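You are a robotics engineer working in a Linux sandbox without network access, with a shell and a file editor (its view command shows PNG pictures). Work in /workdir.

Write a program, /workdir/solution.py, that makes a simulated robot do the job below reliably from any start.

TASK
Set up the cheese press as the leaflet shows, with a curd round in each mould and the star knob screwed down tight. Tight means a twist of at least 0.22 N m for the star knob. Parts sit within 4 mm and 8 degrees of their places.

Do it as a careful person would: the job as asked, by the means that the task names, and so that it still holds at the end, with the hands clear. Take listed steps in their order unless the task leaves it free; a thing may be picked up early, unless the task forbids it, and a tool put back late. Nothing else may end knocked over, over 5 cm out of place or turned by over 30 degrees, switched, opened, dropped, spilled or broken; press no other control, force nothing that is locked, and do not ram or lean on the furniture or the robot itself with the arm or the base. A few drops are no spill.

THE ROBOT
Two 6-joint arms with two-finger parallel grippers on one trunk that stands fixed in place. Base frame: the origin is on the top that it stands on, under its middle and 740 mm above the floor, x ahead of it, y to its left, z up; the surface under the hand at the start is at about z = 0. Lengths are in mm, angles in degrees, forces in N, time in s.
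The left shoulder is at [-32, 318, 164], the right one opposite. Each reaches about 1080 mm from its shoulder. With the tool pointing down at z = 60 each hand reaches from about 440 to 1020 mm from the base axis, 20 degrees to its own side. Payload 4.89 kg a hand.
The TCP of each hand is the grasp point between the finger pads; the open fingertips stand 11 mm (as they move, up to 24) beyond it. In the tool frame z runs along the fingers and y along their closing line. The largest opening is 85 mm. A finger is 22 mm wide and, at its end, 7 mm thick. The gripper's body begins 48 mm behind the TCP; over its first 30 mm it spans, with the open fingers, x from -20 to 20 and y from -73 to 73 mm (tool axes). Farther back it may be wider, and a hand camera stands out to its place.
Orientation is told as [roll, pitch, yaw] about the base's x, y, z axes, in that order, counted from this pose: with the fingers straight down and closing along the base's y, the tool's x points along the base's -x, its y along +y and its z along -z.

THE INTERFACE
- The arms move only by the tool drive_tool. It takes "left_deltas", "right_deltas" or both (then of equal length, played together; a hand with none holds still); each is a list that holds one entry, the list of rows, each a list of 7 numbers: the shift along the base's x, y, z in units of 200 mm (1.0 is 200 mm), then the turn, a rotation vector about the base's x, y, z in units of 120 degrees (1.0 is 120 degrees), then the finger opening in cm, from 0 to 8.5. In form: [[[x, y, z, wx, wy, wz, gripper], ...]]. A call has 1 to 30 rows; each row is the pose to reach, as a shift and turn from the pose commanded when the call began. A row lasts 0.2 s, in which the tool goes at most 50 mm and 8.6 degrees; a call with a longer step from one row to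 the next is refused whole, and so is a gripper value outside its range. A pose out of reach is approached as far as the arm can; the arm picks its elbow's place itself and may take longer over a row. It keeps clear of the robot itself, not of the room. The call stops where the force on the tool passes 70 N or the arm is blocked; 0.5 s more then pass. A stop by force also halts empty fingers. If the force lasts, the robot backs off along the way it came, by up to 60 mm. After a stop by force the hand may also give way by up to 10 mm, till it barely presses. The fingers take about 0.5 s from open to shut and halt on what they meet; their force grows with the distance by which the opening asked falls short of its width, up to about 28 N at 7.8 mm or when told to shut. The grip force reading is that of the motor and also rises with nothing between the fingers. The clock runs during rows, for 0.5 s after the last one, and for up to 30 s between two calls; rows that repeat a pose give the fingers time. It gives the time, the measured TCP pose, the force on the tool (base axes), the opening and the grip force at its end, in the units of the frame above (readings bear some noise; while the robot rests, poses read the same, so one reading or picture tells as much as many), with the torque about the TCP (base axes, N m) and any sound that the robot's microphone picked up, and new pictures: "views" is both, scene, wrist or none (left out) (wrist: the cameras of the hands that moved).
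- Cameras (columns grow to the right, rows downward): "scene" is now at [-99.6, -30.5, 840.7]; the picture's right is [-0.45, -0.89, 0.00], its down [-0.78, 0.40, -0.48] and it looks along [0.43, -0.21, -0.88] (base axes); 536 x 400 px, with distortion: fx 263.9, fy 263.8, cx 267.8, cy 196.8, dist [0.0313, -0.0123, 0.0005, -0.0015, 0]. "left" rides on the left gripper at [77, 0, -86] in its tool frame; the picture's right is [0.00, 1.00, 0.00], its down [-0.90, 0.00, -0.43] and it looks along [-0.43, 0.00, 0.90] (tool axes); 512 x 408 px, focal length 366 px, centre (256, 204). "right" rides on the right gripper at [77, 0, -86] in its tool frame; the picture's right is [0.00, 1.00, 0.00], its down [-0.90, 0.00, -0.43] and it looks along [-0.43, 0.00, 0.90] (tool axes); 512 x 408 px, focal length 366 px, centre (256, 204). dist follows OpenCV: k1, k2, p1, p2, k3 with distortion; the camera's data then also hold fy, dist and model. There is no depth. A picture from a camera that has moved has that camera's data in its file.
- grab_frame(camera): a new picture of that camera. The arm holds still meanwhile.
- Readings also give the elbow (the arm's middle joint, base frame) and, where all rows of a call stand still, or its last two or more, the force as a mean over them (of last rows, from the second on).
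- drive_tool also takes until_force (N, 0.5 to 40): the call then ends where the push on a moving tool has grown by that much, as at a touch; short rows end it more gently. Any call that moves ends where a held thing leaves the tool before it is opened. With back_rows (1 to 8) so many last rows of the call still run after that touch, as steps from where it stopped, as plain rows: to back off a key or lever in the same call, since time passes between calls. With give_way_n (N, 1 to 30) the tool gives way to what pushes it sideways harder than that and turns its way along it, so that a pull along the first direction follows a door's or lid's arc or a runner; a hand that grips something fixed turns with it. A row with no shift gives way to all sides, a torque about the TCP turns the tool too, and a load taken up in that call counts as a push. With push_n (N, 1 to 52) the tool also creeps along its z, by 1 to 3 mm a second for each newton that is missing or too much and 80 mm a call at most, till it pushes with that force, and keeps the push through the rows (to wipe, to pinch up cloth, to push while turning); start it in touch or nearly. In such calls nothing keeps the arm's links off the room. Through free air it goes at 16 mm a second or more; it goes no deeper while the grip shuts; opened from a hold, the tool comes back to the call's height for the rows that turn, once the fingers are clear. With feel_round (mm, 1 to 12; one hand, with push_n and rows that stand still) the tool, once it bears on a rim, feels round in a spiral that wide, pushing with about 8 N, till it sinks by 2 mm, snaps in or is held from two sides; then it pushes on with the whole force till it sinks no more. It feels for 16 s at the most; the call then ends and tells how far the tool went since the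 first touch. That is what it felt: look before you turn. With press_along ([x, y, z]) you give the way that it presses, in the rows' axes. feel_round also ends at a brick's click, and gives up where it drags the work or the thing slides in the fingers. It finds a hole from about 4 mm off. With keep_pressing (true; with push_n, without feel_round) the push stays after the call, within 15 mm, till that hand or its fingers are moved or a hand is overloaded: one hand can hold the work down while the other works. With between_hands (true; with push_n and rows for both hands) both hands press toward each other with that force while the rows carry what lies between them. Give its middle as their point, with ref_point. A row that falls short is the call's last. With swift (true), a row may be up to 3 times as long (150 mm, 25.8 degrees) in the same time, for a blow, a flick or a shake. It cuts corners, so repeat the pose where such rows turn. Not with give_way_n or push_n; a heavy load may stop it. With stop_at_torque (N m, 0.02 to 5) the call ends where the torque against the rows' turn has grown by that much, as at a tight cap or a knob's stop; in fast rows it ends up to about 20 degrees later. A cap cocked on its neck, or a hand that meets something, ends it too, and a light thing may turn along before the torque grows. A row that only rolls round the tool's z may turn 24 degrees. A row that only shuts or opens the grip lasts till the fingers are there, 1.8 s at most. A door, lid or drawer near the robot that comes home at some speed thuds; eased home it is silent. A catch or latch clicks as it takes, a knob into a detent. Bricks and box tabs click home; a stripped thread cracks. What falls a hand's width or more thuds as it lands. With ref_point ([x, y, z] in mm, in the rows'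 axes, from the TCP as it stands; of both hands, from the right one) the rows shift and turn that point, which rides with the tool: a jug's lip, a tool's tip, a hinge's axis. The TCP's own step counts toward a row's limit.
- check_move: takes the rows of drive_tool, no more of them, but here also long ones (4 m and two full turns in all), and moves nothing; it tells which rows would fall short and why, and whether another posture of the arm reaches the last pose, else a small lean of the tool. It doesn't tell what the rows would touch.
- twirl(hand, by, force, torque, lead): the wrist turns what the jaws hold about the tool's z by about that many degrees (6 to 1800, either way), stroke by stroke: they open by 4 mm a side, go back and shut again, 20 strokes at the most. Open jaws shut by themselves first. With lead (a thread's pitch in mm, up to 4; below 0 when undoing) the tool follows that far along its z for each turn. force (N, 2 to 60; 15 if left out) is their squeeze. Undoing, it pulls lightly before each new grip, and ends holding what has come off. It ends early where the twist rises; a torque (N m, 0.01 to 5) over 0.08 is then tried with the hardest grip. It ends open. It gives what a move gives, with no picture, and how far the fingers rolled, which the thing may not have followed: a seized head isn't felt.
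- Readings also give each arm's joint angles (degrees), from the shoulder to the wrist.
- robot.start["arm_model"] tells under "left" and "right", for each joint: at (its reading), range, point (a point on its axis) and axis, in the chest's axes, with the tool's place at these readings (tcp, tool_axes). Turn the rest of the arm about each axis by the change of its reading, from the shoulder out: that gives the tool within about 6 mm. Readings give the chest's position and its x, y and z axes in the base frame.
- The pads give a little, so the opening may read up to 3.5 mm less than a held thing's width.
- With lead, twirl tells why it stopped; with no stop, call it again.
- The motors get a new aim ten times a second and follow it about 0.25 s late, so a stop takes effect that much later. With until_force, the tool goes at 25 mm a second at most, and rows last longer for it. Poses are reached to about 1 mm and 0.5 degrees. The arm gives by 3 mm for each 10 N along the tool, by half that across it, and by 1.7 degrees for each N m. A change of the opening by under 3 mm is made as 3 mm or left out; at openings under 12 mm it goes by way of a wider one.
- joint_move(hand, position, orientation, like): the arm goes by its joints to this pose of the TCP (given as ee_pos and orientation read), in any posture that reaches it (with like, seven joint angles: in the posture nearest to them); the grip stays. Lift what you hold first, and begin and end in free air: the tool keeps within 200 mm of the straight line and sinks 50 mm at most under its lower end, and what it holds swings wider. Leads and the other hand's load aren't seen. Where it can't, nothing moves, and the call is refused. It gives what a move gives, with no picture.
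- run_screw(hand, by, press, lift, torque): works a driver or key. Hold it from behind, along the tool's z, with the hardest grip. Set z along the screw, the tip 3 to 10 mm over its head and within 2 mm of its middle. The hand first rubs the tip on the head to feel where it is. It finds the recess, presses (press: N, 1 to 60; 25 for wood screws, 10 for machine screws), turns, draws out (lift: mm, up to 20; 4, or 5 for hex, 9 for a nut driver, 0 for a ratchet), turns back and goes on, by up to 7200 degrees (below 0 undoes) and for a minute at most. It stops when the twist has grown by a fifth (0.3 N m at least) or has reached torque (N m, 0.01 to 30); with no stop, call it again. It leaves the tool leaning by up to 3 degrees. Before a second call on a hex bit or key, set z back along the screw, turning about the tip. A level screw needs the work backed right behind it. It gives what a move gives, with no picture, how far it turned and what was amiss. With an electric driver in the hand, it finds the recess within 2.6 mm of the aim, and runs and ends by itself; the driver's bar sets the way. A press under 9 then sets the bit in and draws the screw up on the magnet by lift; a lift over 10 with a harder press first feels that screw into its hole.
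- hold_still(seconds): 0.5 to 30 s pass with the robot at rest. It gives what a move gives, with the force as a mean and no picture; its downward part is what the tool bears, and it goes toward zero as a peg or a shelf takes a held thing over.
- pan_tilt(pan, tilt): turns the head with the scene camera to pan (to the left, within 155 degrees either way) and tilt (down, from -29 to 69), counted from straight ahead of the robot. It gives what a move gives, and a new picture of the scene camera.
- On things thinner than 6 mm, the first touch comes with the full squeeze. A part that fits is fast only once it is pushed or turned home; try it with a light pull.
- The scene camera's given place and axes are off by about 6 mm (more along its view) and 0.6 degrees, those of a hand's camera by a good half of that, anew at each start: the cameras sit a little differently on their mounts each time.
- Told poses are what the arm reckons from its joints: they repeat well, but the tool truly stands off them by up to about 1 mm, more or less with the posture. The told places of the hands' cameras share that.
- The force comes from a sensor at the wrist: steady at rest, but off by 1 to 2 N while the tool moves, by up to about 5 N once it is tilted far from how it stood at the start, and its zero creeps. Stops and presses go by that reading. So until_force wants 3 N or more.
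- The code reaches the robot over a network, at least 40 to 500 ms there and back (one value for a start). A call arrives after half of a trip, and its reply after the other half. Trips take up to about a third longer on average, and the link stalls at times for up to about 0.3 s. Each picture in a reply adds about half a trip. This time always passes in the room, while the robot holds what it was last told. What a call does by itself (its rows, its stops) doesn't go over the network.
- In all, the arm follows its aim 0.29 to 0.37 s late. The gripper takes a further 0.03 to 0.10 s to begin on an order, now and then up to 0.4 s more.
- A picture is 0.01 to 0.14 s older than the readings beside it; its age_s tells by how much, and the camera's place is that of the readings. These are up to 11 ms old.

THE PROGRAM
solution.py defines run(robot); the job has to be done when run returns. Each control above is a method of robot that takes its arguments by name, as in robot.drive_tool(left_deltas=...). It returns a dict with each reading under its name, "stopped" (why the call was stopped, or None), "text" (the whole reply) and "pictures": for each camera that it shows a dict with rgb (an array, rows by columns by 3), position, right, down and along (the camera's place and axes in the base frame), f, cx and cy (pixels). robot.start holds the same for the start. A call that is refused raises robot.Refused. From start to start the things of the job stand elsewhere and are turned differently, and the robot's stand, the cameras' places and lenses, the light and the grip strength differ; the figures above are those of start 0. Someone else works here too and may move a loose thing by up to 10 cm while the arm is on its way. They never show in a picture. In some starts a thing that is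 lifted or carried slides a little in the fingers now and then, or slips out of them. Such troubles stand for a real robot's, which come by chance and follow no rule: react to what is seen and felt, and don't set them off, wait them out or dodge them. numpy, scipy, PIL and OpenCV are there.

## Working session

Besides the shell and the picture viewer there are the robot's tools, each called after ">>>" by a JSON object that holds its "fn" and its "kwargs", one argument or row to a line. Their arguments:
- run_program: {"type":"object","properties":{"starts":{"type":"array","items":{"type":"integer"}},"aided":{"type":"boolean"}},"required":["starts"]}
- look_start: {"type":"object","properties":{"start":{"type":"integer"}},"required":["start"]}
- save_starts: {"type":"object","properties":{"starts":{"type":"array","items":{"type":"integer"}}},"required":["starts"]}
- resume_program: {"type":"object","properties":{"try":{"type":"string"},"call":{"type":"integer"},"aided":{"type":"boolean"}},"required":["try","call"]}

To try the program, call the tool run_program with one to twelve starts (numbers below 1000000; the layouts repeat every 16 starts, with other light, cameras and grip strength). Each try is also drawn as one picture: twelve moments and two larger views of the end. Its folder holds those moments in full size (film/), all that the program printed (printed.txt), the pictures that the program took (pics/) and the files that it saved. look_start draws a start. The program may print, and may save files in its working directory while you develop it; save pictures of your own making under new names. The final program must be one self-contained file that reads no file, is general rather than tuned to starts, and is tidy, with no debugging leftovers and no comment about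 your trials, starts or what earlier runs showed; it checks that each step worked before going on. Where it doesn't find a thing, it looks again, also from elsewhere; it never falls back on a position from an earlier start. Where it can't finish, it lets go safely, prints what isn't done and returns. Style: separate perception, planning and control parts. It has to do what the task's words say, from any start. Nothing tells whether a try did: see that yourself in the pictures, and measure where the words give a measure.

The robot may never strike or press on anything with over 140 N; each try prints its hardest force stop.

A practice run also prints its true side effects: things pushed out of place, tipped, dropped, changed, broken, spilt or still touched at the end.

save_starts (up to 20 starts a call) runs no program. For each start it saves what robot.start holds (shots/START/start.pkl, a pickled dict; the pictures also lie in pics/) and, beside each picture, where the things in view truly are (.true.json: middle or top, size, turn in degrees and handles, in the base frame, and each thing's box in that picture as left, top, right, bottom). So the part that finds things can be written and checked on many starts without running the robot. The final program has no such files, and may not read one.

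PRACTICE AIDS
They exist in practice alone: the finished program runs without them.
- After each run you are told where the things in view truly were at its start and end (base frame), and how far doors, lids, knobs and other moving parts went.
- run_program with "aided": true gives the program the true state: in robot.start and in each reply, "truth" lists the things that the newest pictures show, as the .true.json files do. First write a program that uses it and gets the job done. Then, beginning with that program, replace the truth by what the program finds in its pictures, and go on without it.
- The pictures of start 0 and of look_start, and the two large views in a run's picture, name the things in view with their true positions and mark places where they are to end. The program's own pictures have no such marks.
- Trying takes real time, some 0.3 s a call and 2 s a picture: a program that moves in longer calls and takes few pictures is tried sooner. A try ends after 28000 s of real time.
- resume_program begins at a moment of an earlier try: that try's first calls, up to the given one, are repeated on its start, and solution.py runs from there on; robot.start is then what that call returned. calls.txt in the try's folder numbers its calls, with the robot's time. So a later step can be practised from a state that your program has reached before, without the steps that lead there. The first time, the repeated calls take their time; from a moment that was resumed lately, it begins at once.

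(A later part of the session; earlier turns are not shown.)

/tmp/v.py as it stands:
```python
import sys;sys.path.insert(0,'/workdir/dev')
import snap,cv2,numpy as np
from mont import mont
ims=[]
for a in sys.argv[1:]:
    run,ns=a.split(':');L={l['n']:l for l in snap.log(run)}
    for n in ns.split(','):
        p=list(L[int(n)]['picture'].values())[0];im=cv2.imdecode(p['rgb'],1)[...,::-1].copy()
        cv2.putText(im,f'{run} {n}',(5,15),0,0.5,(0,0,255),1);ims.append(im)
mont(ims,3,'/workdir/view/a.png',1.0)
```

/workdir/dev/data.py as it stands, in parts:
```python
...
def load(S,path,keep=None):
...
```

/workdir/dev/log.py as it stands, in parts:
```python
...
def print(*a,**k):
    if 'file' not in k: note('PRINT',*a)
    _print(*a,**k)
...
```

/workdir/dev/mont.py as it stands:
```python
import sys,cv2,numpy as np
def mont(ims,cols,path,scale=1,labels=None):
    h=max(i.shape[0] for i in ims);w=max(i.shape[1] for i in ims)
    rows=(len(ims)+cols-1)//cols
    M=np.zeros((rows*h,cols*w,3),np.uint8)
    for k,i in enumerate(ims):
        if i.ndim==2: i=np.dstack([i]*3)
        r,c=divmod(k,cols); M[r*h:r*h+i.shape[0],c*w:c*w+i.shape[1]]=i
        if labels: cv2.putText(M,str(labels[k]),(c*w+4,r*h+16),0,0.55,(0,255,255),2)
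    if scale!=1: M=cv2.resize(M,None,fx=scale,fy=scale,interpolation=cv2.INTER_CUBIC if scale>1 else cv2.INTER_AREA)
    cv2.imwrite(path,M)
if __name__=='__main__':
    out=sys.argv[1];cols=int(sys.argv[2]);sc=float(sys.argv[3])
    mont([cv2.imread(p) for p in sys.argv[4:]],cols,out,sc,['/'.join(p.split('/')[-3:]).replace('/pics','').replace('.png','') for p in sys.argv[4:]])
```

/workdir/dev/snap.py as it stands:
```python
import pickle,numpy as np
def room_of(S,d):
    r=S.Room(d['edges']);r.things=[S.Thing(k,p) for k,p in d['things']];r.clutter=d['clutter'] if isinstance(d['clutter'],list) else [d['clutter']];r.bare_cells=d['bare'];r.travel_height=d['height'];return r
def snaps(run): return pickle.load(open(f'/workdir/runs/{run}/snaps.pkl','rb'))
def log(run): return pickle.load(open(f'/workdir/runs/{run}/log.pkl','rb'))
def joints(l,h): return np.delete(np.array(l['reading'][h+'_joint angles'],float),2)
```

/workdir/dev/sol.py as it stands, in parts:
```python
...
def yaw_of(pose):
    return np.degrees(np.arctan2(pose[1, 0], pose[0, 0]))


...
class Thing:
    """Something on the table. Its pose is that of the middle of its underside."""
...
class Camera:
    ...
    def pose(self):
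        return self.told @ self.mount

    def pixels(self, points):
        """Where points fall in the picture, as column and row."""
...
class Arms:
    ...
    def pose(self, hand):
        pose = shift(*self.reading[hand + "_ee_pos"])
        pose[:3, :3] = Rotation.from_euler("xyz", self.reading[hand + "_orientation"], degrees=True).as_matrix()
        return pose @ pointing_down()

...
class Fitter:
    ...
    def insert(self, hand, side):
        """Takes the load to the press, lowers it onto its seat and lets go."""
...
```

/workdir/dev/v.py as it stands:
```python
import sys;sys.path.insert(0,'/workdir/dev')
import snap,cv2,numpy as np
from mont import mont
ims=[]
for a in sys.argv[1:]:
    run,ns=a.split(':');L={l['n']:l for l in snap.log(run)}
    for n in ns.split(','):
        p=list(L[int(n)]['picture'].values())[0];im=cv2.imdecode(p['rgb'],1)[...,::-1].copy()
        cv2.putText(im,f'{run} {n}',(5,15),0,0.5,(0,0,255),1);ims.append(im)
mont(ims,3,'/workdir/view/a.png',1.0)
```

```bash
cd /workdir/dev; cat ov.py | head -40; cat data.py; cat src/14_search.py
```

```text
"""ov.py run n1 n2 ... : overlays of the held/nearest thing in logged pictures"""
import sol as S,numpy as np,cv2,data,show,sys
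from mont import mont
run=sys.argv[1];ns=[int(a) for a in sys.argv[3:]];kind=sys.argv[2]
V=data.load(S,f'/workdir/runs/{run}/log.pkl',lambda l:l['n'] in ns);ims=[]
for v in V:
    T=[S.Thing(k,p) for k,p in v.log['things']]
    L=[S.Thing(k,v.tool@p) for h,(k,p) in v.log['load'].items() if h==v.cam]
    C=[t for t in T+L if t.kind==kind];t=min(C,key=lambda t:np.linalg.norm(t.pose[:3,3]-v.tool[:3,3]))
    ims.append(show.overlay(S,v,[t],T+L,size=480,pad=25))
mont(ims,3,'../view/a.png',1.0)
"""loads logged pictures as Views"""
import pickle,glob,cv2,numpy as np
from layouts import KIND,merge
class _R: Refused=Exception
def load(S,path,keep=None):
    out=[];O={}
    for l in pickle.load(open(path,'rb')):
        for cam,p in l['picture'].items():
            if l['tag']=='scene' and cam!='scene': continue
            if keep and not keep(l): continue
            p=dict(p);p['rgb']=cv2.imdecode(p['rgb'],1)
            r=_R();r.start=dict(l['reading'],pictures={cam:p});a=S.Arms(r);a.optics[cam]=O.setdefault(cam,a.optics[cam])
            v=a.view(cam)
            if l.get('mount') is not None: v.mount=l['mount']
            v.cam=cam;v.tag=l['tag'];v.truth=l['reading'].get('truth',[]);v.raw=p['rgb'];v.reading=l['reading'];v.extra=l.get('extra');v.log=l;out.append(v)
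    return out
def true_thing(S,t):
    k=KIND.get(t['name'])
    if k is None: return None
    return S.Thing(k,S.standing(*t['centre'][:2],t['foot_top_z'][0],t['yaw']))
def surveys():
    return {int(p.split('start')[1].split('/')[0]):p for p in sorted(glob.glob('/workdir/runs/009_*/log.pkl')+glob.glob('/workdir/runs/010_*/log.pkl'))}
# =============================================================================
# PERCEPTION: searching pictures for the things
# =============================================================================

WOOD, PALE = ((0.41, -0.2, -0.1), (0.17, 0.2, 0.8)), ((0.2, 0.11, 0.25), (0.11, 0.11, 0.8))
COLOURS = {  # the usual log colour, counted from the table's, and how far it may be off
    "leaflet": PALE, "base": PALE, "board": PALE, "mould": ((0.18, 0.09, 0.1), (0.11, 0.11, 0.9)),
    "pan": ((0.18, 0.14, 0.0), (0.11, 0.12, 1.5)), "spring": ((0.15, 0.12, -0.2), (0.12, 0.12, 1.5)),
    "slate": ((0.16, 0.18, -0.7), (0.11, 0.13, 0.55)), "knob": ((0.18, 0.15, -0.9), (0.11, 0.13, 0.55)),
    "curd": ((0.22, 0.02, 0.45), (0.11, 0.1, 0.55)), "washer": ((0.4, -0.7, 0.0), (0.25, 0.45, 1.5)),
    "bar": WOOD, "follower": WOOD}
SEARCH_STEPS = {"leaflet": (12.0, 3.0), "base": (6.0, 3.0), "pan": (5.0, 4.0), "board": (5.0, 4.0),
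                "slate": (5.0, 4.0), "bar": (4.0, 4.0), "knob": (2.5, 15.0), "spring": (2.5, 15.0),
                "washer": (2.5, 360.0), **dict.fromkeys(("mould", "curd", "follower"), (3.0, 360.0))}
SYMMETRY = {"leaflet": 360.0, "knob": 60.0, **dict.fromkeys(("base", "pan", "board", "slate", "bar"), 180.0)}
SUPPORTS = ("slate", "board")


def spacing_for(kind):
    return SEARCH_STEPS[kind][0]


def colour_likeness(colours, kind):
    off = (colours - np.float32(COLOURS[kind][0])) / np.float32(COLOURS[kind][1])
    return 1 / (1 + dot(off, off) ** 3)


def thinned(points, count):
    return points[np.linspace(0, len(points) - 1, min(count, len(points))).astype(int)]


def sketch(kind, rest):
    """Edge points and tangents that show from most places above a thing at rest, and points within its body."""
    eye, body = 1e4 * rest[2, :3], SKINS[kind] * (0.85, 0.85, 1)
    if kind == "leaflet":
        corners = np.array([LEAFLET_FOOT, LEAFLET_RIDGE, LEAFLET_RIDGE * (-1, 1, 1), LEAFLET_FOOT * (-1, 1, 1)])
        sides = np.roll(corners, -1, axis=0) - corners
        points = np.vstack([corners + share * sides for share in np.linspace(0.04, 0.96, 14)])
        middle = corners.mean(axis=0)
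        body = np.vstack([middle + share * (points[::3] - middle) for share in (0.4, 0.92)])
        return points, np.tile(unit(sides), (14, 1)), body
    if kind == "spring":
        rings = [fixed_edges(np.array([disc(radius, z, 29)]), 6.0) for radius, z in ((9.9, 2), (7.2, 20), (9.9, 11))]
        points, tangents = map(np.vstack, zip(*rings))
        body = SKINS[kind] * (0.7, 0.7, 1)
    else:
        sides = [silhouettes(SHAPES[kind], eye, EDGE_SPACING[kind])] if rest[2, 2] < 0.9 else []
        points, tangents = map(np.vstack, zip(EDGES[kind], *sides))
        shown = (moved(rest, points)[:, 2] > 2) & ~hidden(eye, points + 0.2 * unit(eye), np.eye(4), SHAPES[kind], -0.3)
        points, tangents = thinned(points[shown], 60), thinned(tangents[shown], 60)
    return moved(rest, points), tangents @ rest[:3, :3].T, moved(rest, thinned(body[body[:, 2] < 60], 29))


def attitudes(kind):
    """The ways in which a kind may rest, with their sketches, the turns to try and how readily each is believed."""
    ways = [(np.eye(4), SYMMETRY.get(kind, 1.0), SEARCH_STEPS[kind][1], 1.0)]
    if kind in LYING_TILT:
        ways.append((grounded(kind, turn(y=LYING_TILT[kind])), 180.0 if kind in REVERSIBLE else 360.0, 15.0,
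                     1.0 if kind == "spring" else 0.8))
    front = unit(np.cross((1, 0, 0), LEAFLET_RIDGE - LEAFLET_FOOT)) if kind == "leaflet" else UP
    return [SimpleNamespace(rest=rest, sketch=sketch(kind, rest), front=front, credit=credit,
                            turns=[turn(z=yaw) for yaw in np.arange(0.0, period, step)])
            for rest, period, step, credit in ways]


ATTITUDES = {kind: attitudes(kind) for kind in SHAPES}


def clear_sight(view, known):
    """An image that is one where neither the robot nor a known thing is in the way of the table.

    The leaflet is given a wide berth towards its top, so that nothing printed there is taken for a part.
    """
    (ground, clear), eye = view.ground, view.pose[:3, 3]
    clear = clear.copy()
    for thing in known:
        if thing.kind not in SUPPORTS:
            slabs = SHAPES[thing.kind]
            near = clear & behind_capsules(eye, ground, [np.array([part]) for part in thing.capsule()])
            clear[near] = ~hidden(eye, ground[near], thing.pose, slabs, 3 + 0.1 * slabs[:, 6] * (thing.kind == "leaflet"))
    return cv2.resize(clear.astype(np.float32), tuple(view.lens.size))


def evidence(view, kind, spacing, known):
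    """An image of the edges' doubled directions, the likeness to a kind's colour, and the clear sight."""
    scale = float(view.lens.focal / view.pose[2, 3])

    def blurred(image, millimetres):
        return cv2.GaussianBlur(image, (0, 0), millimetres * scale)

    rgb = blurred(view.rgb, 0.45 * spacing)
    across, down = (cv2.Sobel(rgb, -1, *order, scale=0.45 * spacing * scale / 8) for order in ((1, 0), (0, 1)))
    wide, high, slant = dot(across, across), dot(down, down), dot(across, down)
    strength = wide + high + (0.04 * (rgb[..., 1] + 25)) ** 2
    likeness, clear = colour_likeness(view.colours, kind), clear_sight(view, known)
    if kind == "spring":  # a small patch where slopes of brightness cancel each other, as they do across wires
        slopes = np.dstack(np.gradient(blurred(view.colours[..., 2], 0.3))) * scale * clear[..., None]
        mean = blurred(slopes, 3.5)
        wiry = blurred(np.sqrt(dot(slopes, slopes)), 3.5) - np.sqrt(dot(mean, mean))
        wiry = cv2.morphologyEx(wiry ** 2 / (wiry ** 2 + 0.04 ** 2), cv2.MORPH_OPEN,
                                cv2.getStructuringElement(cv2.MORPH_ELLIPSE, (2 * round(7 * scale) + 1,) * 2))
        likeness = (2 * wiry - 3 * blurred(wiry, 25.0)).clip(0) * (0.5 + 0.5 * blurred(likeness, 3.0))
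    return cv2.merge([clear * (wide - high) / strength, clear * 2 * slant / strength, clear * likeness, clear])


def edge_support(view, image, spots, turned, points, tangents):
    """Per spot, how well turned edges lie along those in an image of evidence, and how much of them is in sight."""
    pixels, normals = image_normals(view, spots + moved(turned, points)[:, None], moved(turned, tangents)[:, None])
    values, (across, down) = sample(image, pixels), np.moveaxis(normals, -1, 0)
    agreement = values[..., 0] * (across ** 2 - down ** 2) + 2 * values[..., 1] * across * down
    return agreement.mean(axis=0), values[..., 3].mean(axis=0)


def ratings(view, image, spots, attitude):
    """Per spot and turn, how well a thing in some attitude fits an image of evidence, and how much of it is in sight."""
    points, tangents, body = attitude.sketch
    scores, sights = np.zeros((2, len(spots), len(attitude.turns)), np.float32)

    def averaged(rows, offsets):
        return sample(image, view.pixels(spots[rows] + offsets[:, None])).mean(axis=0).T[2:]

    sizes = np.ptp(body[:, :2], axis=0)
    colour, sight = averaged(slice(None), thinned(body, 9) * (*np.full(2, 0.8 * sizes.min() / sizes.max()), 1))
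    sights[:], hopeful = sight[:, None], np.flatnonzero((sight > 0.4) & (colour > 0.45 * sight))
    for index, turned in enumerate(attitude.turns):
        colour, sight = averaged(hopeful, moved(turned, body))
        rows, colour = hopeful[colour > 0.5 * sight], (colour / (sight + 0.03))[colour > 0.5 * sight]
        agreement, sights[rows, index] = edge_support(view, image, spots[rows], turned, points, tangents)
        scores[rows, index] = attitude.credit * colour * agreement / (sights[rows, index] + 0.1)
        sights[:, index] *= (view.pose[:3, 3] - spots - moved(turned, body[0])) @ moved(turned, attitude.front) > 90
    return scores, sights


def aligned(thing, views):
    """A large upright thing, moved a little to where the views show the most of its outline."""
    points, tangents, _ = ATTITUDES[thing.kind][0].sketch
    spots = at_height(lattice(*[np.arange(-40.0, 41.0, 4.0)] * 2), 0.0) + thing.pose[:3, 3]
    turns = [turn(z=yaw_of(thing.pose) + yaw) for yaw in np.arange(-6.0, 6.1, 1.5)]
    support = np.zeros((len(turns), len(spots)))
    for view in views:
        image = evidence(view, thing.kind, 10.0, [])
        support += [edge_support(view, image, spots, turned, points, tangents)[0] for turned in turns]
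    turned, spot = np.unravel_index(support.argmax(), support.shape)
    return Thing(thing.kind, shift(*spots[spot]) @ turns[turned])


def resting_spots(cells, kind, known):
    """The cells, raised onto what they lie over, where the known things leave room for a thing's middle."""
    spots, free = at_height(cells, 0.0), np.ones(len(cells), bool)
    for thing in known:
        local, slabs = moved(inverse(thing.pose), at_height(cells, 0.0)), SHAPES[thing.kind]
        if thing.kind in SUPPORTS and kind not in SUPPORTS:
            spots[slab_distance(local + UP, slabs[:1]) < 0, 2] = slabs[0, 6]
            slabs = slabs[1:]
        if len(slabs):
            free &= slab_distance(at_height(local[:, :2], slabs[0, 5] + 1), slabs) > 0.6 * SKINS[kind][:, 1].max()
    return spots[free]


def peaks(scores, sights, spots, spacing, apart, count):
    """The most promising spots and turns, some way apart, each with the score on which the views agree."""
    best, total, weight = np.zeros((3, *scores.shape[1:]), np.float32)
    for score, sight in zip(scores, sights):
        best, total, weight = np.maximum(best, score * np.sqrt(sight)), total + score * sight ** 2, weight + sight ** 2
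    promise, found = best + 2 * total / (weight + 0.1), []
    while promise.size and promise.max() > 0.05 and len(found) < count:
        spot, turned = np.unravel_index(promise.argmax(), promise.shape)
        distances, weights = np.linalg.norm(spots - spots[spot], axis=1), sights[:, spot, turned].astype(float) ** 2
        near = scores[:, distances < 8 + spacing].take(turned + np.arange(-1, 2), axis=2, mode="wrap")
        found.append((weights @ near.max(axis=(1, 2)) / (weights.sum() + 0.1), spot, turned))
        promise[distances < apart] = 0
    return found


def search(kind, views, cells, known, count=1):
    """The likeliest places of a kind of thing among some cells, best first, as pairs of a score and a thing."""
    spacing, spots, found = spacing_for(kind), resting_spots(cells, kind, known), []
    tables = [np.zeros((2, len(views), len(spots), len(attitude.turns)), np.float16) for attitude in ATTITUDES[kind]]
    for index, view in enumerate(views):
        framed = np.flatnonzero((np.abs(view.pixels(spots) - view.lens.centre) < view.lens.centre + 20).all(axis=1))
        if len(framed):
            image = evidence(view, kind, spacing, known)
            for table, attitude in zip(tables, ATTITUDES[kind]):
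                table[:, index, framed] = ratings(view, image, spots[framed], attitude)
    for table, attitude in zip(tables, ATTITUDES[kind]):
        for score, spot, turned in peaks(*table, spots, spacing, elbow_room(kind), count + 6):
            found.append((score, Thing(kind, shift(*spots[spot]) @ attitude.turns[turned] @ attitude.rest)))
    return sorted(found, key=lambda pair: -pair[0])


def elbow_room(kind):
    """The least distance between the middles of two things of a kind."""
    return min(40.0, 1.5 * SKINS[kind][:, 1].max())
```

```bash
cd /workdir/dev; python3 v.py 041_start46:250,259,262,272,274,277
```

```text
(no output)
```

View /workdir/view/a.png

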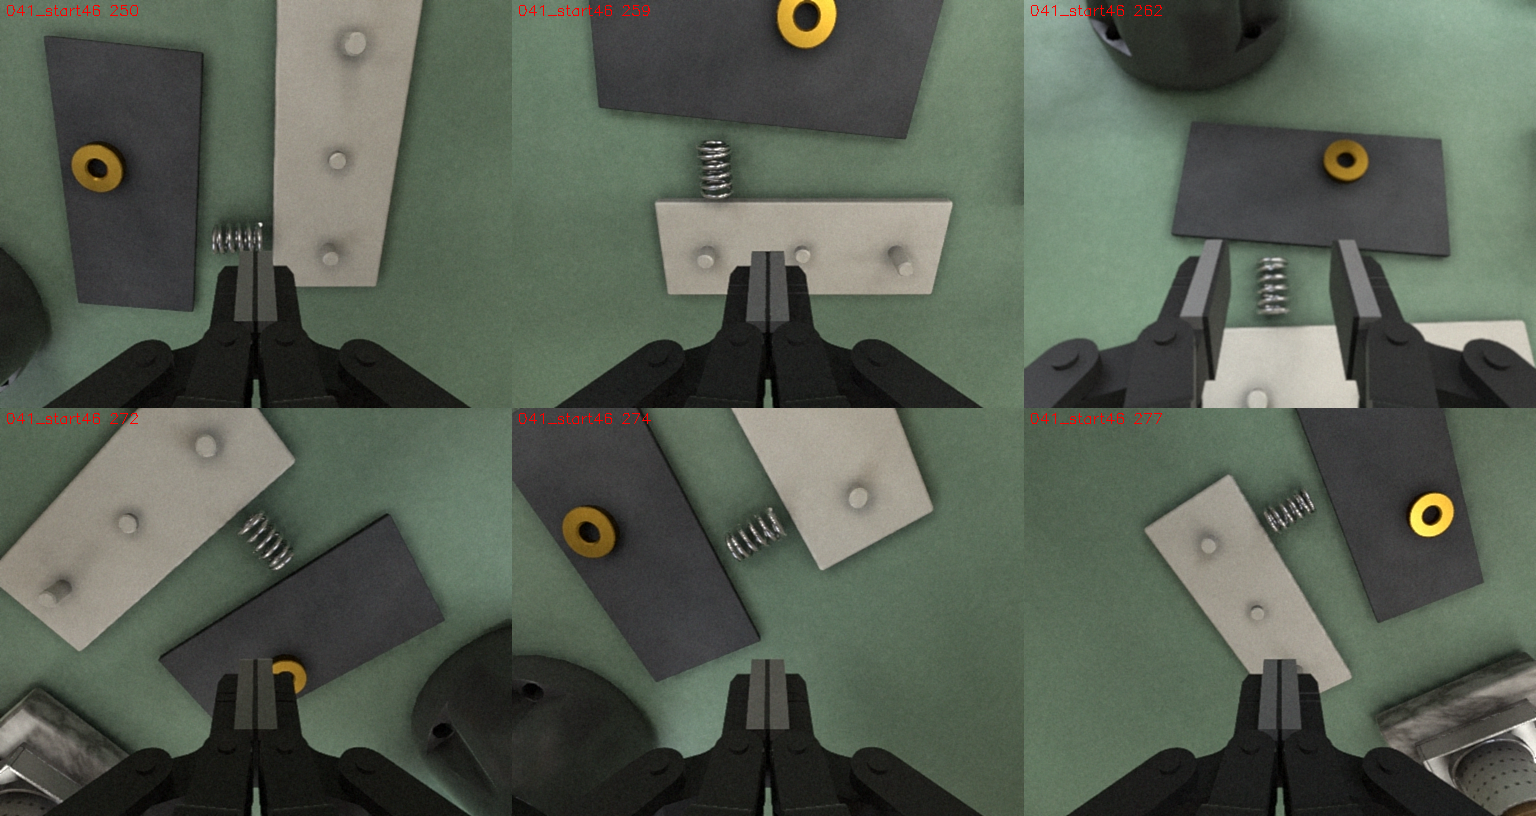

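```bash
cd /workdir/dev; python3 - <<'E'
import sol as S,snap,numpy as np
np.set_printoptions(precision=1,suppress=True,linewidth=200)
for run in('041_start46','037_start35'):
  last=None
  for l in snap.log(run):
    for k,p in l['things']:
        if k=='spring' and (last is None or np.abs(p-last).max()>0.1): t=S.Thing(k,p);print(l['n'],l['tag'],t.middle,p[:3,2]*100);last=p
  print([(k,p[:3,3],round(S.yaw_of(p),1)) for k,p in l['things'] if k in('slate','board')])
E
python3 ov.py 041_start46 spring 250 259 262 272 274 277; cat src/10_view.py | sed -n 1,200p
```

```text
52 view_from [ 287.5 -357.5    9.7] [100.   0.   0.]
252 view_from [ 282.8 -360.     9.6] [ 98.3 -18.2   0. ]
259 reach [ 284.5 -364.4    9.3] [100.    0.5  -0. ]
262 reach [ 279.2 -359.2    9.7] [100.   -2.2   0. ]
265 view_from [ 286.5 -364.3    4.9] [100.   -1.7  -1.2]
272 view_from [ 284.  -362.5    5.1] [99.6 -0.3 -9.1]
279 view_from [ 284.2 -359.2    7.9] [99.8  0.2 -5.9]
286 view_from [ 284.  -362.5    3. ] [99.8  0.4 -6.9]
293 view_from [ 284.1 -359.4    7.2] [99.5 -0.8 -9.6]
300 view_from [ 284.1 -358.9    8.3] [99.6 -0.9 -8.7]
307 view_from [ 284.  -361.4    4. ] [99.8 -1.  -7. ]
314 view_from [ 283.9 -362.9    2.9] [99.8  0.4 -6.4]
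321 view_from [ 283.9 -360.1    5.3] [99.6  0.1 -9. ]
328 view_from [ 284.2 -359.2    8. ] [99.6 -0.2 -9.1]
[('board', array([ 333.8, -310.7,   -0.1]), np.float64(90.1)), ('slate', array([ 212.5, -335.4,    0.2]), np.float64(84.1))]
52 view_from [ 400.  -425.     9.7] [70.7 70.7  0. ]
316 view_from [ 403.8 -432.4    7.9] [66.9 73.7  9.8]
323 view_from [ 399.2 -428.     8.4] [68.9 72.5  0.1]
331 reach [ 399.4 -427.9    9.3] [69.7 71.7 -0. ]
334 take [ 399.8 -427.7    9. ] [68.1 72.9 -6.9]
351 reach [ 269.1 -223.2  143. ] [  0.   0. 100.]
[('board', array([ 510.5, -289.6,   -0.4]), np.float64(131.7)), ('slate', array([ 443.8, -392.9,    0.4]), np.float64(137.8))]
# =============================================================================
# PERCEPTION: pictures
# =============================================================================

def span(origin, ray, low, high):
    """The stretch of a ray, as shares of its length, that lies between two bounds."""
    ray = np.where(np.abs(ray) < 1e-9, 1e-9, ray)
    one, other = (low - origin) / ray, (high - origin) / ray
    return np.minimum(one, other), np.maximum(one, other)


def round_span(x, y, along_x, along_y, radius):
    """The stretch of a ray that lies within a circle; it is empty where the ray misses it."""
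    square = along_x ** 2 + along_y ** 2 + 1e-9
    middle = -(x * along_x + y * along_y) / square
    half = middle ** 2 - (x ** 2 + y ** 2 - radius ** 2) / square
    half = np.sign(half) * np.sqrt(np.abs(half))
    return middle - half, middle + half


def hidden(eye, points, pose, slabs, grown=0.0):
    """Which points the slabs at a pose hide from an eye."""
    eye, points = moved(inverse(pose), eye), moved(inverse(pose), points)
    ray_x, ray_y, ray_z = np.moveaxis(points - eye, -1, 0)[..., None]
    x, y, half_x, half_y, radius, bottom, top, bore = slabs.T
    x, y = eye[0] - x, eye[1] - y
    flat = span(x, ray_x, -half_x - grown, half_x + grown), span(y, ray_y, -half_y - grown, half_y + grown)
    circle, upright = round_span(x, y, ray_x, ray_y, radius + grown), span(eye[2], ray_z, bottom - grown, top + grown)
    enter = np.maximum(np.where(radius > 0, circle[0], np.maximum(flat[0][0], flat[1][0])), upright[0]).clip(0)
    leave = np.minimum(np.where(radius > 0, circle[1], np.minimum(flat[0][1], flat[1][1])), upright[1]).clip(None, 1)
    hollow = round_span(x, y, ray_x, ray_y, np.maximum(bore - grown, 0))
    return ((enter < leave) & ~((bore > 0) & (hollow[0] < enter) & (leave < hollow[1]))).any(axis=-1)


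def behind_capsules(eye, points, capsules):
    ones, others, radii = capsules
    return (segment_gaps(eye, points[..., None, :], ones, others) < radii + 8).any(axis=-1)


def log_colour(rgb):
    """Two hue coordinates and the brightness, all as logarithms, so that light and colour cast only shift them."""
    red, green, blue = np.moveaxis(np.log(rgb + 6.0), -1, 0)
    return np.stack([red - green, blue - green, green], axis=-1).astype(np.float32)


def table_colour(colours):
    """The commonest green among log colours."""
    red, blue, brightness = np.moveaxis(colours, -1, 0)
    colours = colours[(red + blue < -0.22) & (np.abs(red - blue) < 0.45) & (brightness > 3.4)]
    if len(colours) < 500:
        return None
    usual = np.median(colours, axis=0)
    for _ in range(3):
        usual = np.median(colours[np.linalg.norm(colours[:, :2] - usual[:2], axis=1) < 0.1], axis=0)
    return usual


class Camera:
    """A camera at one place, with what of the robot stands in its view."""

    def __init__(self, pose, lens, tool=None, opening=WIDE_OPEN, capsules=()):
        self.told, self.lens, self.tool, self.opening = pose, lens, tool, opening
        self.capsules = [MAST_CAPSULES[0][:1], MAST_CAPSULES[1][:1], MAST_CAPSULES[2][:1]]
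        for more in capsules:
            self.capsules = [np.concatenate(pair) for pair in zip(self.capsules, more)]
        self.mount = np.eye(4)

    @property
    def pose(self):
        return self.told @ self.mount

    def pixels(self, points):
        """Where points fall in the picture, as column and row."""
        to_camera = inverse(self.pose)
        local = to_camera[:3, :3] @ points.reshape(-1, 3).T + to_camera[:3, 3:]
        flat = local[:2] / np.maximum(local[2], 1e-3)
        if self.lens.bulge[0]:
            square = np.minimum(flat[0] ** 2 + flat[1] ** 2, 2.5)
            flat *= 1 + self.lens.bulge[0] * square + self.lens.bulge[1] * square ** 2
        return (self.lens.focal * flat + self.lens.centre[:, None] - 0.5).T.reshape(*points.shape[:-1], 2)

    def shows(self, points, border=6):
        """Which points are within the picture and not behind the robot."""
        pixels = self.pixels(points)
        seen = ((pixels > border) & (pixels < self.lens.size - 1 - border)).all(axis=-1)
        eye, points = self.pose[:3, 3], points[seen]
        covered = behind_capsules(eye, points, self.capsules) | hidden(eye, points, np.eye(4), MAST_FOOT, 2.0)
        if self.tool is not None:
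            covered |= hidden(eye, points, self.tool, hand_slabs(self.opening)[FINGER_SLABS], 1.5)
        seen[seen] = ~covered
        return seen


def camera_of(picture):
    """The told pose and the lens of the camera that took a picture."""
    pose = shift(*picture["position"])
    pose[:3, :3] = Rotation.from_matrix(np.transpose([picture[axis] for axis in ("right", "down", "along")])).as_matrix()
    lens = SimpleNamespace(focal=picture["f"], centre=np.array([picture["cx"], picture["cy"]]),
                           bulge=picture.get("dist", (0.0, 0.0)), size=np.array(picture["rgb"].shape[1::-1]))
    return pose, lens


def sample(image, pixels):
    """An image's values at pixel places of any shape."""
    count = pixels.size // 2
    rows = np.zeros((count // 1024 + 1, 1024, 2), np.float32)
    rows.reshape(-1, 2)[:count] = pixels.reshape(-1, 2).clip(-2, 4000)
    values = cv2.remap(image, rows, None, cv2.INTER_LINEAR, borderMode=cv2.BORDER_REPLICATE)
    return values.reshape(-1, *image.shape[2:])[:count].reshape(pixels.shape[:-1] + image.shape[2:])


class View(Camera):
    """A picture, also as log colours counted from the table's, with its camera."""

    def __init__(self, rgb, colours, pose, lens, **surroundings):
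        super().__init__(pose, lens, **surroundings)
        self.rgb, self.colours = rgb, colours

    @cached_property
    def ground(self):
        """A coarse grid over the picture, cast onto the table, and where the robot leaves it in sight."""
        columns, rows = (np.arange(2.0, size, 4) for size in self.lens.size)
        flat = (np.dstack(np.meshgrid(columns, rows)) - self.lens.centre) / self.lens.focal
        eye, rays = self.pose[:3, 3], at_height(flat, 1.0) @ self.pose[:3, :3].T
        points = eye - rays * eye[2] / np.minimum(rays[..., 2:], -0.1)
        return points, self.shows(points, 3)

    def bare(self, points):
        """Which points have the table's colour."""
        colours = sample(self.colours, self.pixels(points))
        return (np.linalg.norm(colours[..., :2], axis=-1) < 0.13) & (np.abs(colours[..., 2]) < 0.9)


class Optics:
    """What is known of one camera: its lens, its place on the hand and how the table looks to it."""

    def __init__(self, picture, tool):
        pose, self.lens = camera_of(picture)
        self.camera_in_tool, self.mount, self.tables = inverse(tool) @ pose, np.eye(4), []

    def view(self, picture, **surroundings):
        rgb = cv2.GaussianBlur(picture["rgb"].astype(np.float32), (0, 0), 0.7)
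        colours = log_colour(rgb)
        self.tables += [table for table in [table_colour(colours[::3, ::3])] if table is not None]
        view = View(rgb, colours - np.median(self.tables or [np.float32(0)], axis=0), *camera_of(picture), **surroundings)
        view.mount = self.mount
        return view


def find_table(views):
    """The table's edges as rows (outward x, outward y, distance from the origin)."""
    steps = np.arange(-1500.0, 1501.0, 10.0)
    cells = lattice(steps, steps)
    shown = [view.shows(at_height(cells, 0.0), 2) for view in views]
    bare = np.any([seen & view.bare(at_height(cells, 0.0)) for view, seen in zip(views, shown)], axis=0)
    foreign = cells[np.any(shown, axis=0) & ~bare]
    bare = ndimage.binary_opening(bare.reshape(len(steps), -1), np.ones((4, 4)))
    labels, _ = ndimage.label(ndimage.binary_dilation(bare, iterations=6))
    sizes = np.bincount(labels[bare], minlength=1)
    table = cells[(bare & (sizes[labels] > 0.15 * sizes.max())).ravel()]
    if len(table) < 2000:
        raise Trouble("the table was not found")

    def edges_at(degrees):
        angles = np.radians(degrees + 90.0 * np.arange(4))
        outward = np.stack([np.cos(angles), np.sin(angles)], axis=1)
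        return np.column_stack([outward, (table @ outward.T).max(axis=0)])

    return min(map(edges_at, range(90)), key=lambda edges: (foreign @ edges[:, :2].T < edges[:, 2]).all(axis=1).sum())
```

View /workdir/view/a.png

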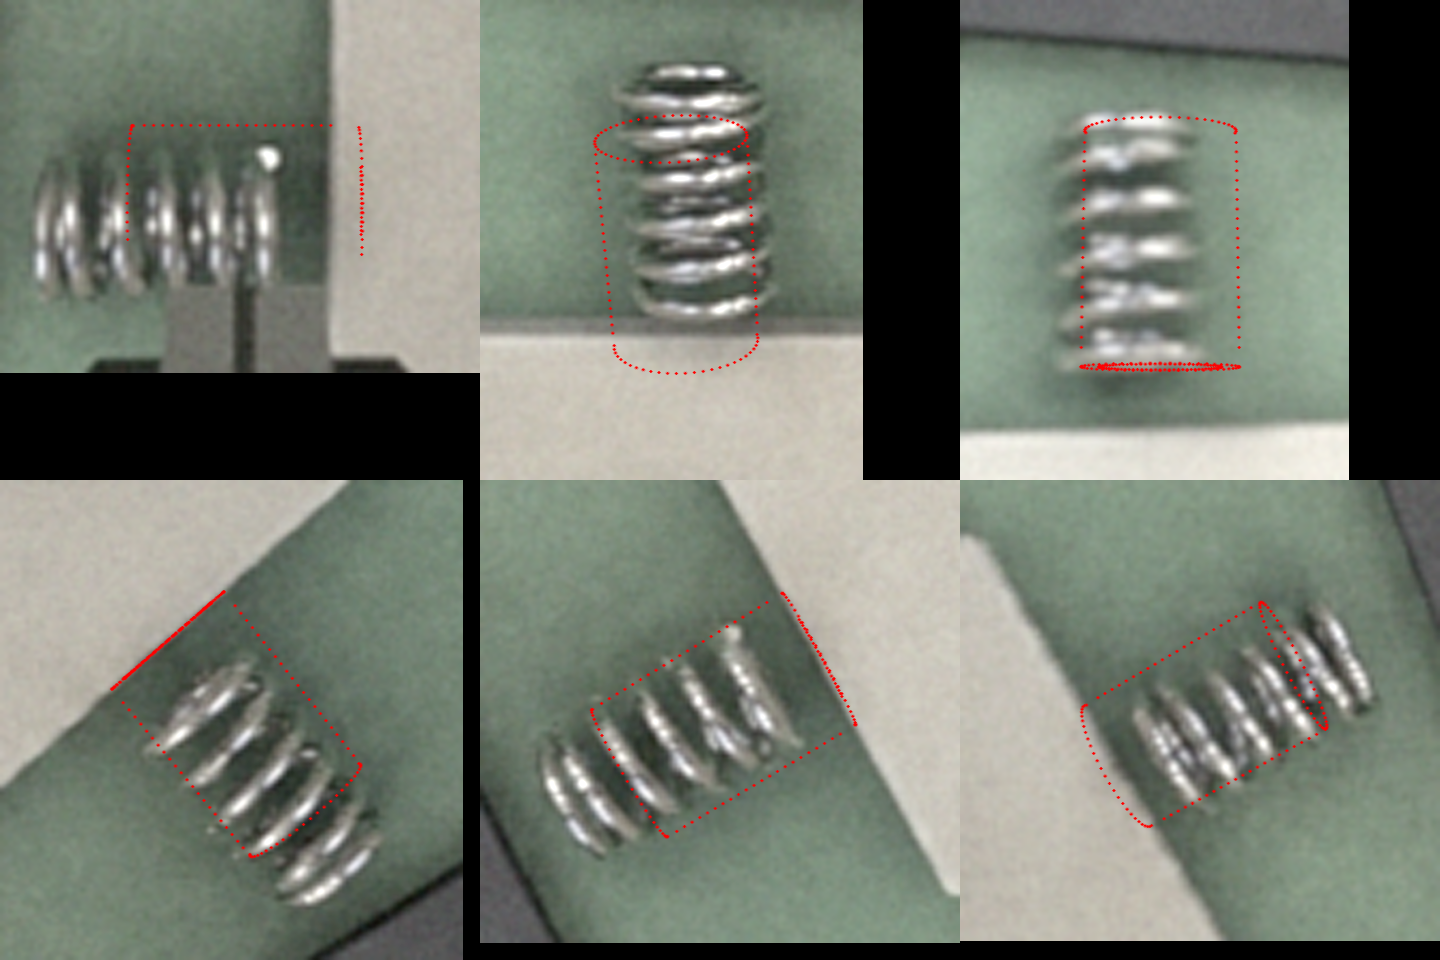

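```bash
cd /workdir/dev; cat > /tmp/a.py <<'E'
import sys;sys.path.insert(0,'/workdir/dev')
import sol as S,numpy as np,cv2,data
from sol import *
from mont import mont
ims=[]
for run,ns,c in(('041_start46',(250,259,262,272,274,277),(276,-362,9.7)),('037_start35',(314,316,331,334),(400,-428,9.7))):
  for v in data.load(S,f'/workdir/runs/{run}/log.pkl',lambda l:l['n'] in ns):
    c=np.array(c,float);scale=float(v.lens.focal/np.linalg.norm(v.pose[:3,3]-c))
    k=lambda mm:cv2.getStructuringElement(cv2.MORPH_ELLIPSE,(2*round(mm*scale)+1,)*2)
    b=v.colours[...,2]+v.colours[...,0]
    t=cv2.morphologyEx(b,cv2.MORPH_TOPHAT,k(3.0));t=t**2/(t**2+0.25**2)
    cl=cv2.morphologyEx(t,cv2.MORPH_CLOSE,k(3.0))
    p=v.pixels(c);h=int(30*scale)
    def crop(im): return cv2.resize(cv2.getRectSubPix(np.float32(im),(2*h,2*h),tuple(map(float,p))),(200,200))
    ims.append(np.hstack([crop(v.raw),*[np.repeat(crop(a*255)[...,None],3,2) for a in(t,cl)]]).clip(0,255).astype(np.uint8))
mont(ims,2,'/workdir/view/a.png',1.0)
E
python3 /tmp/a.py
```

```text
(no output)
```

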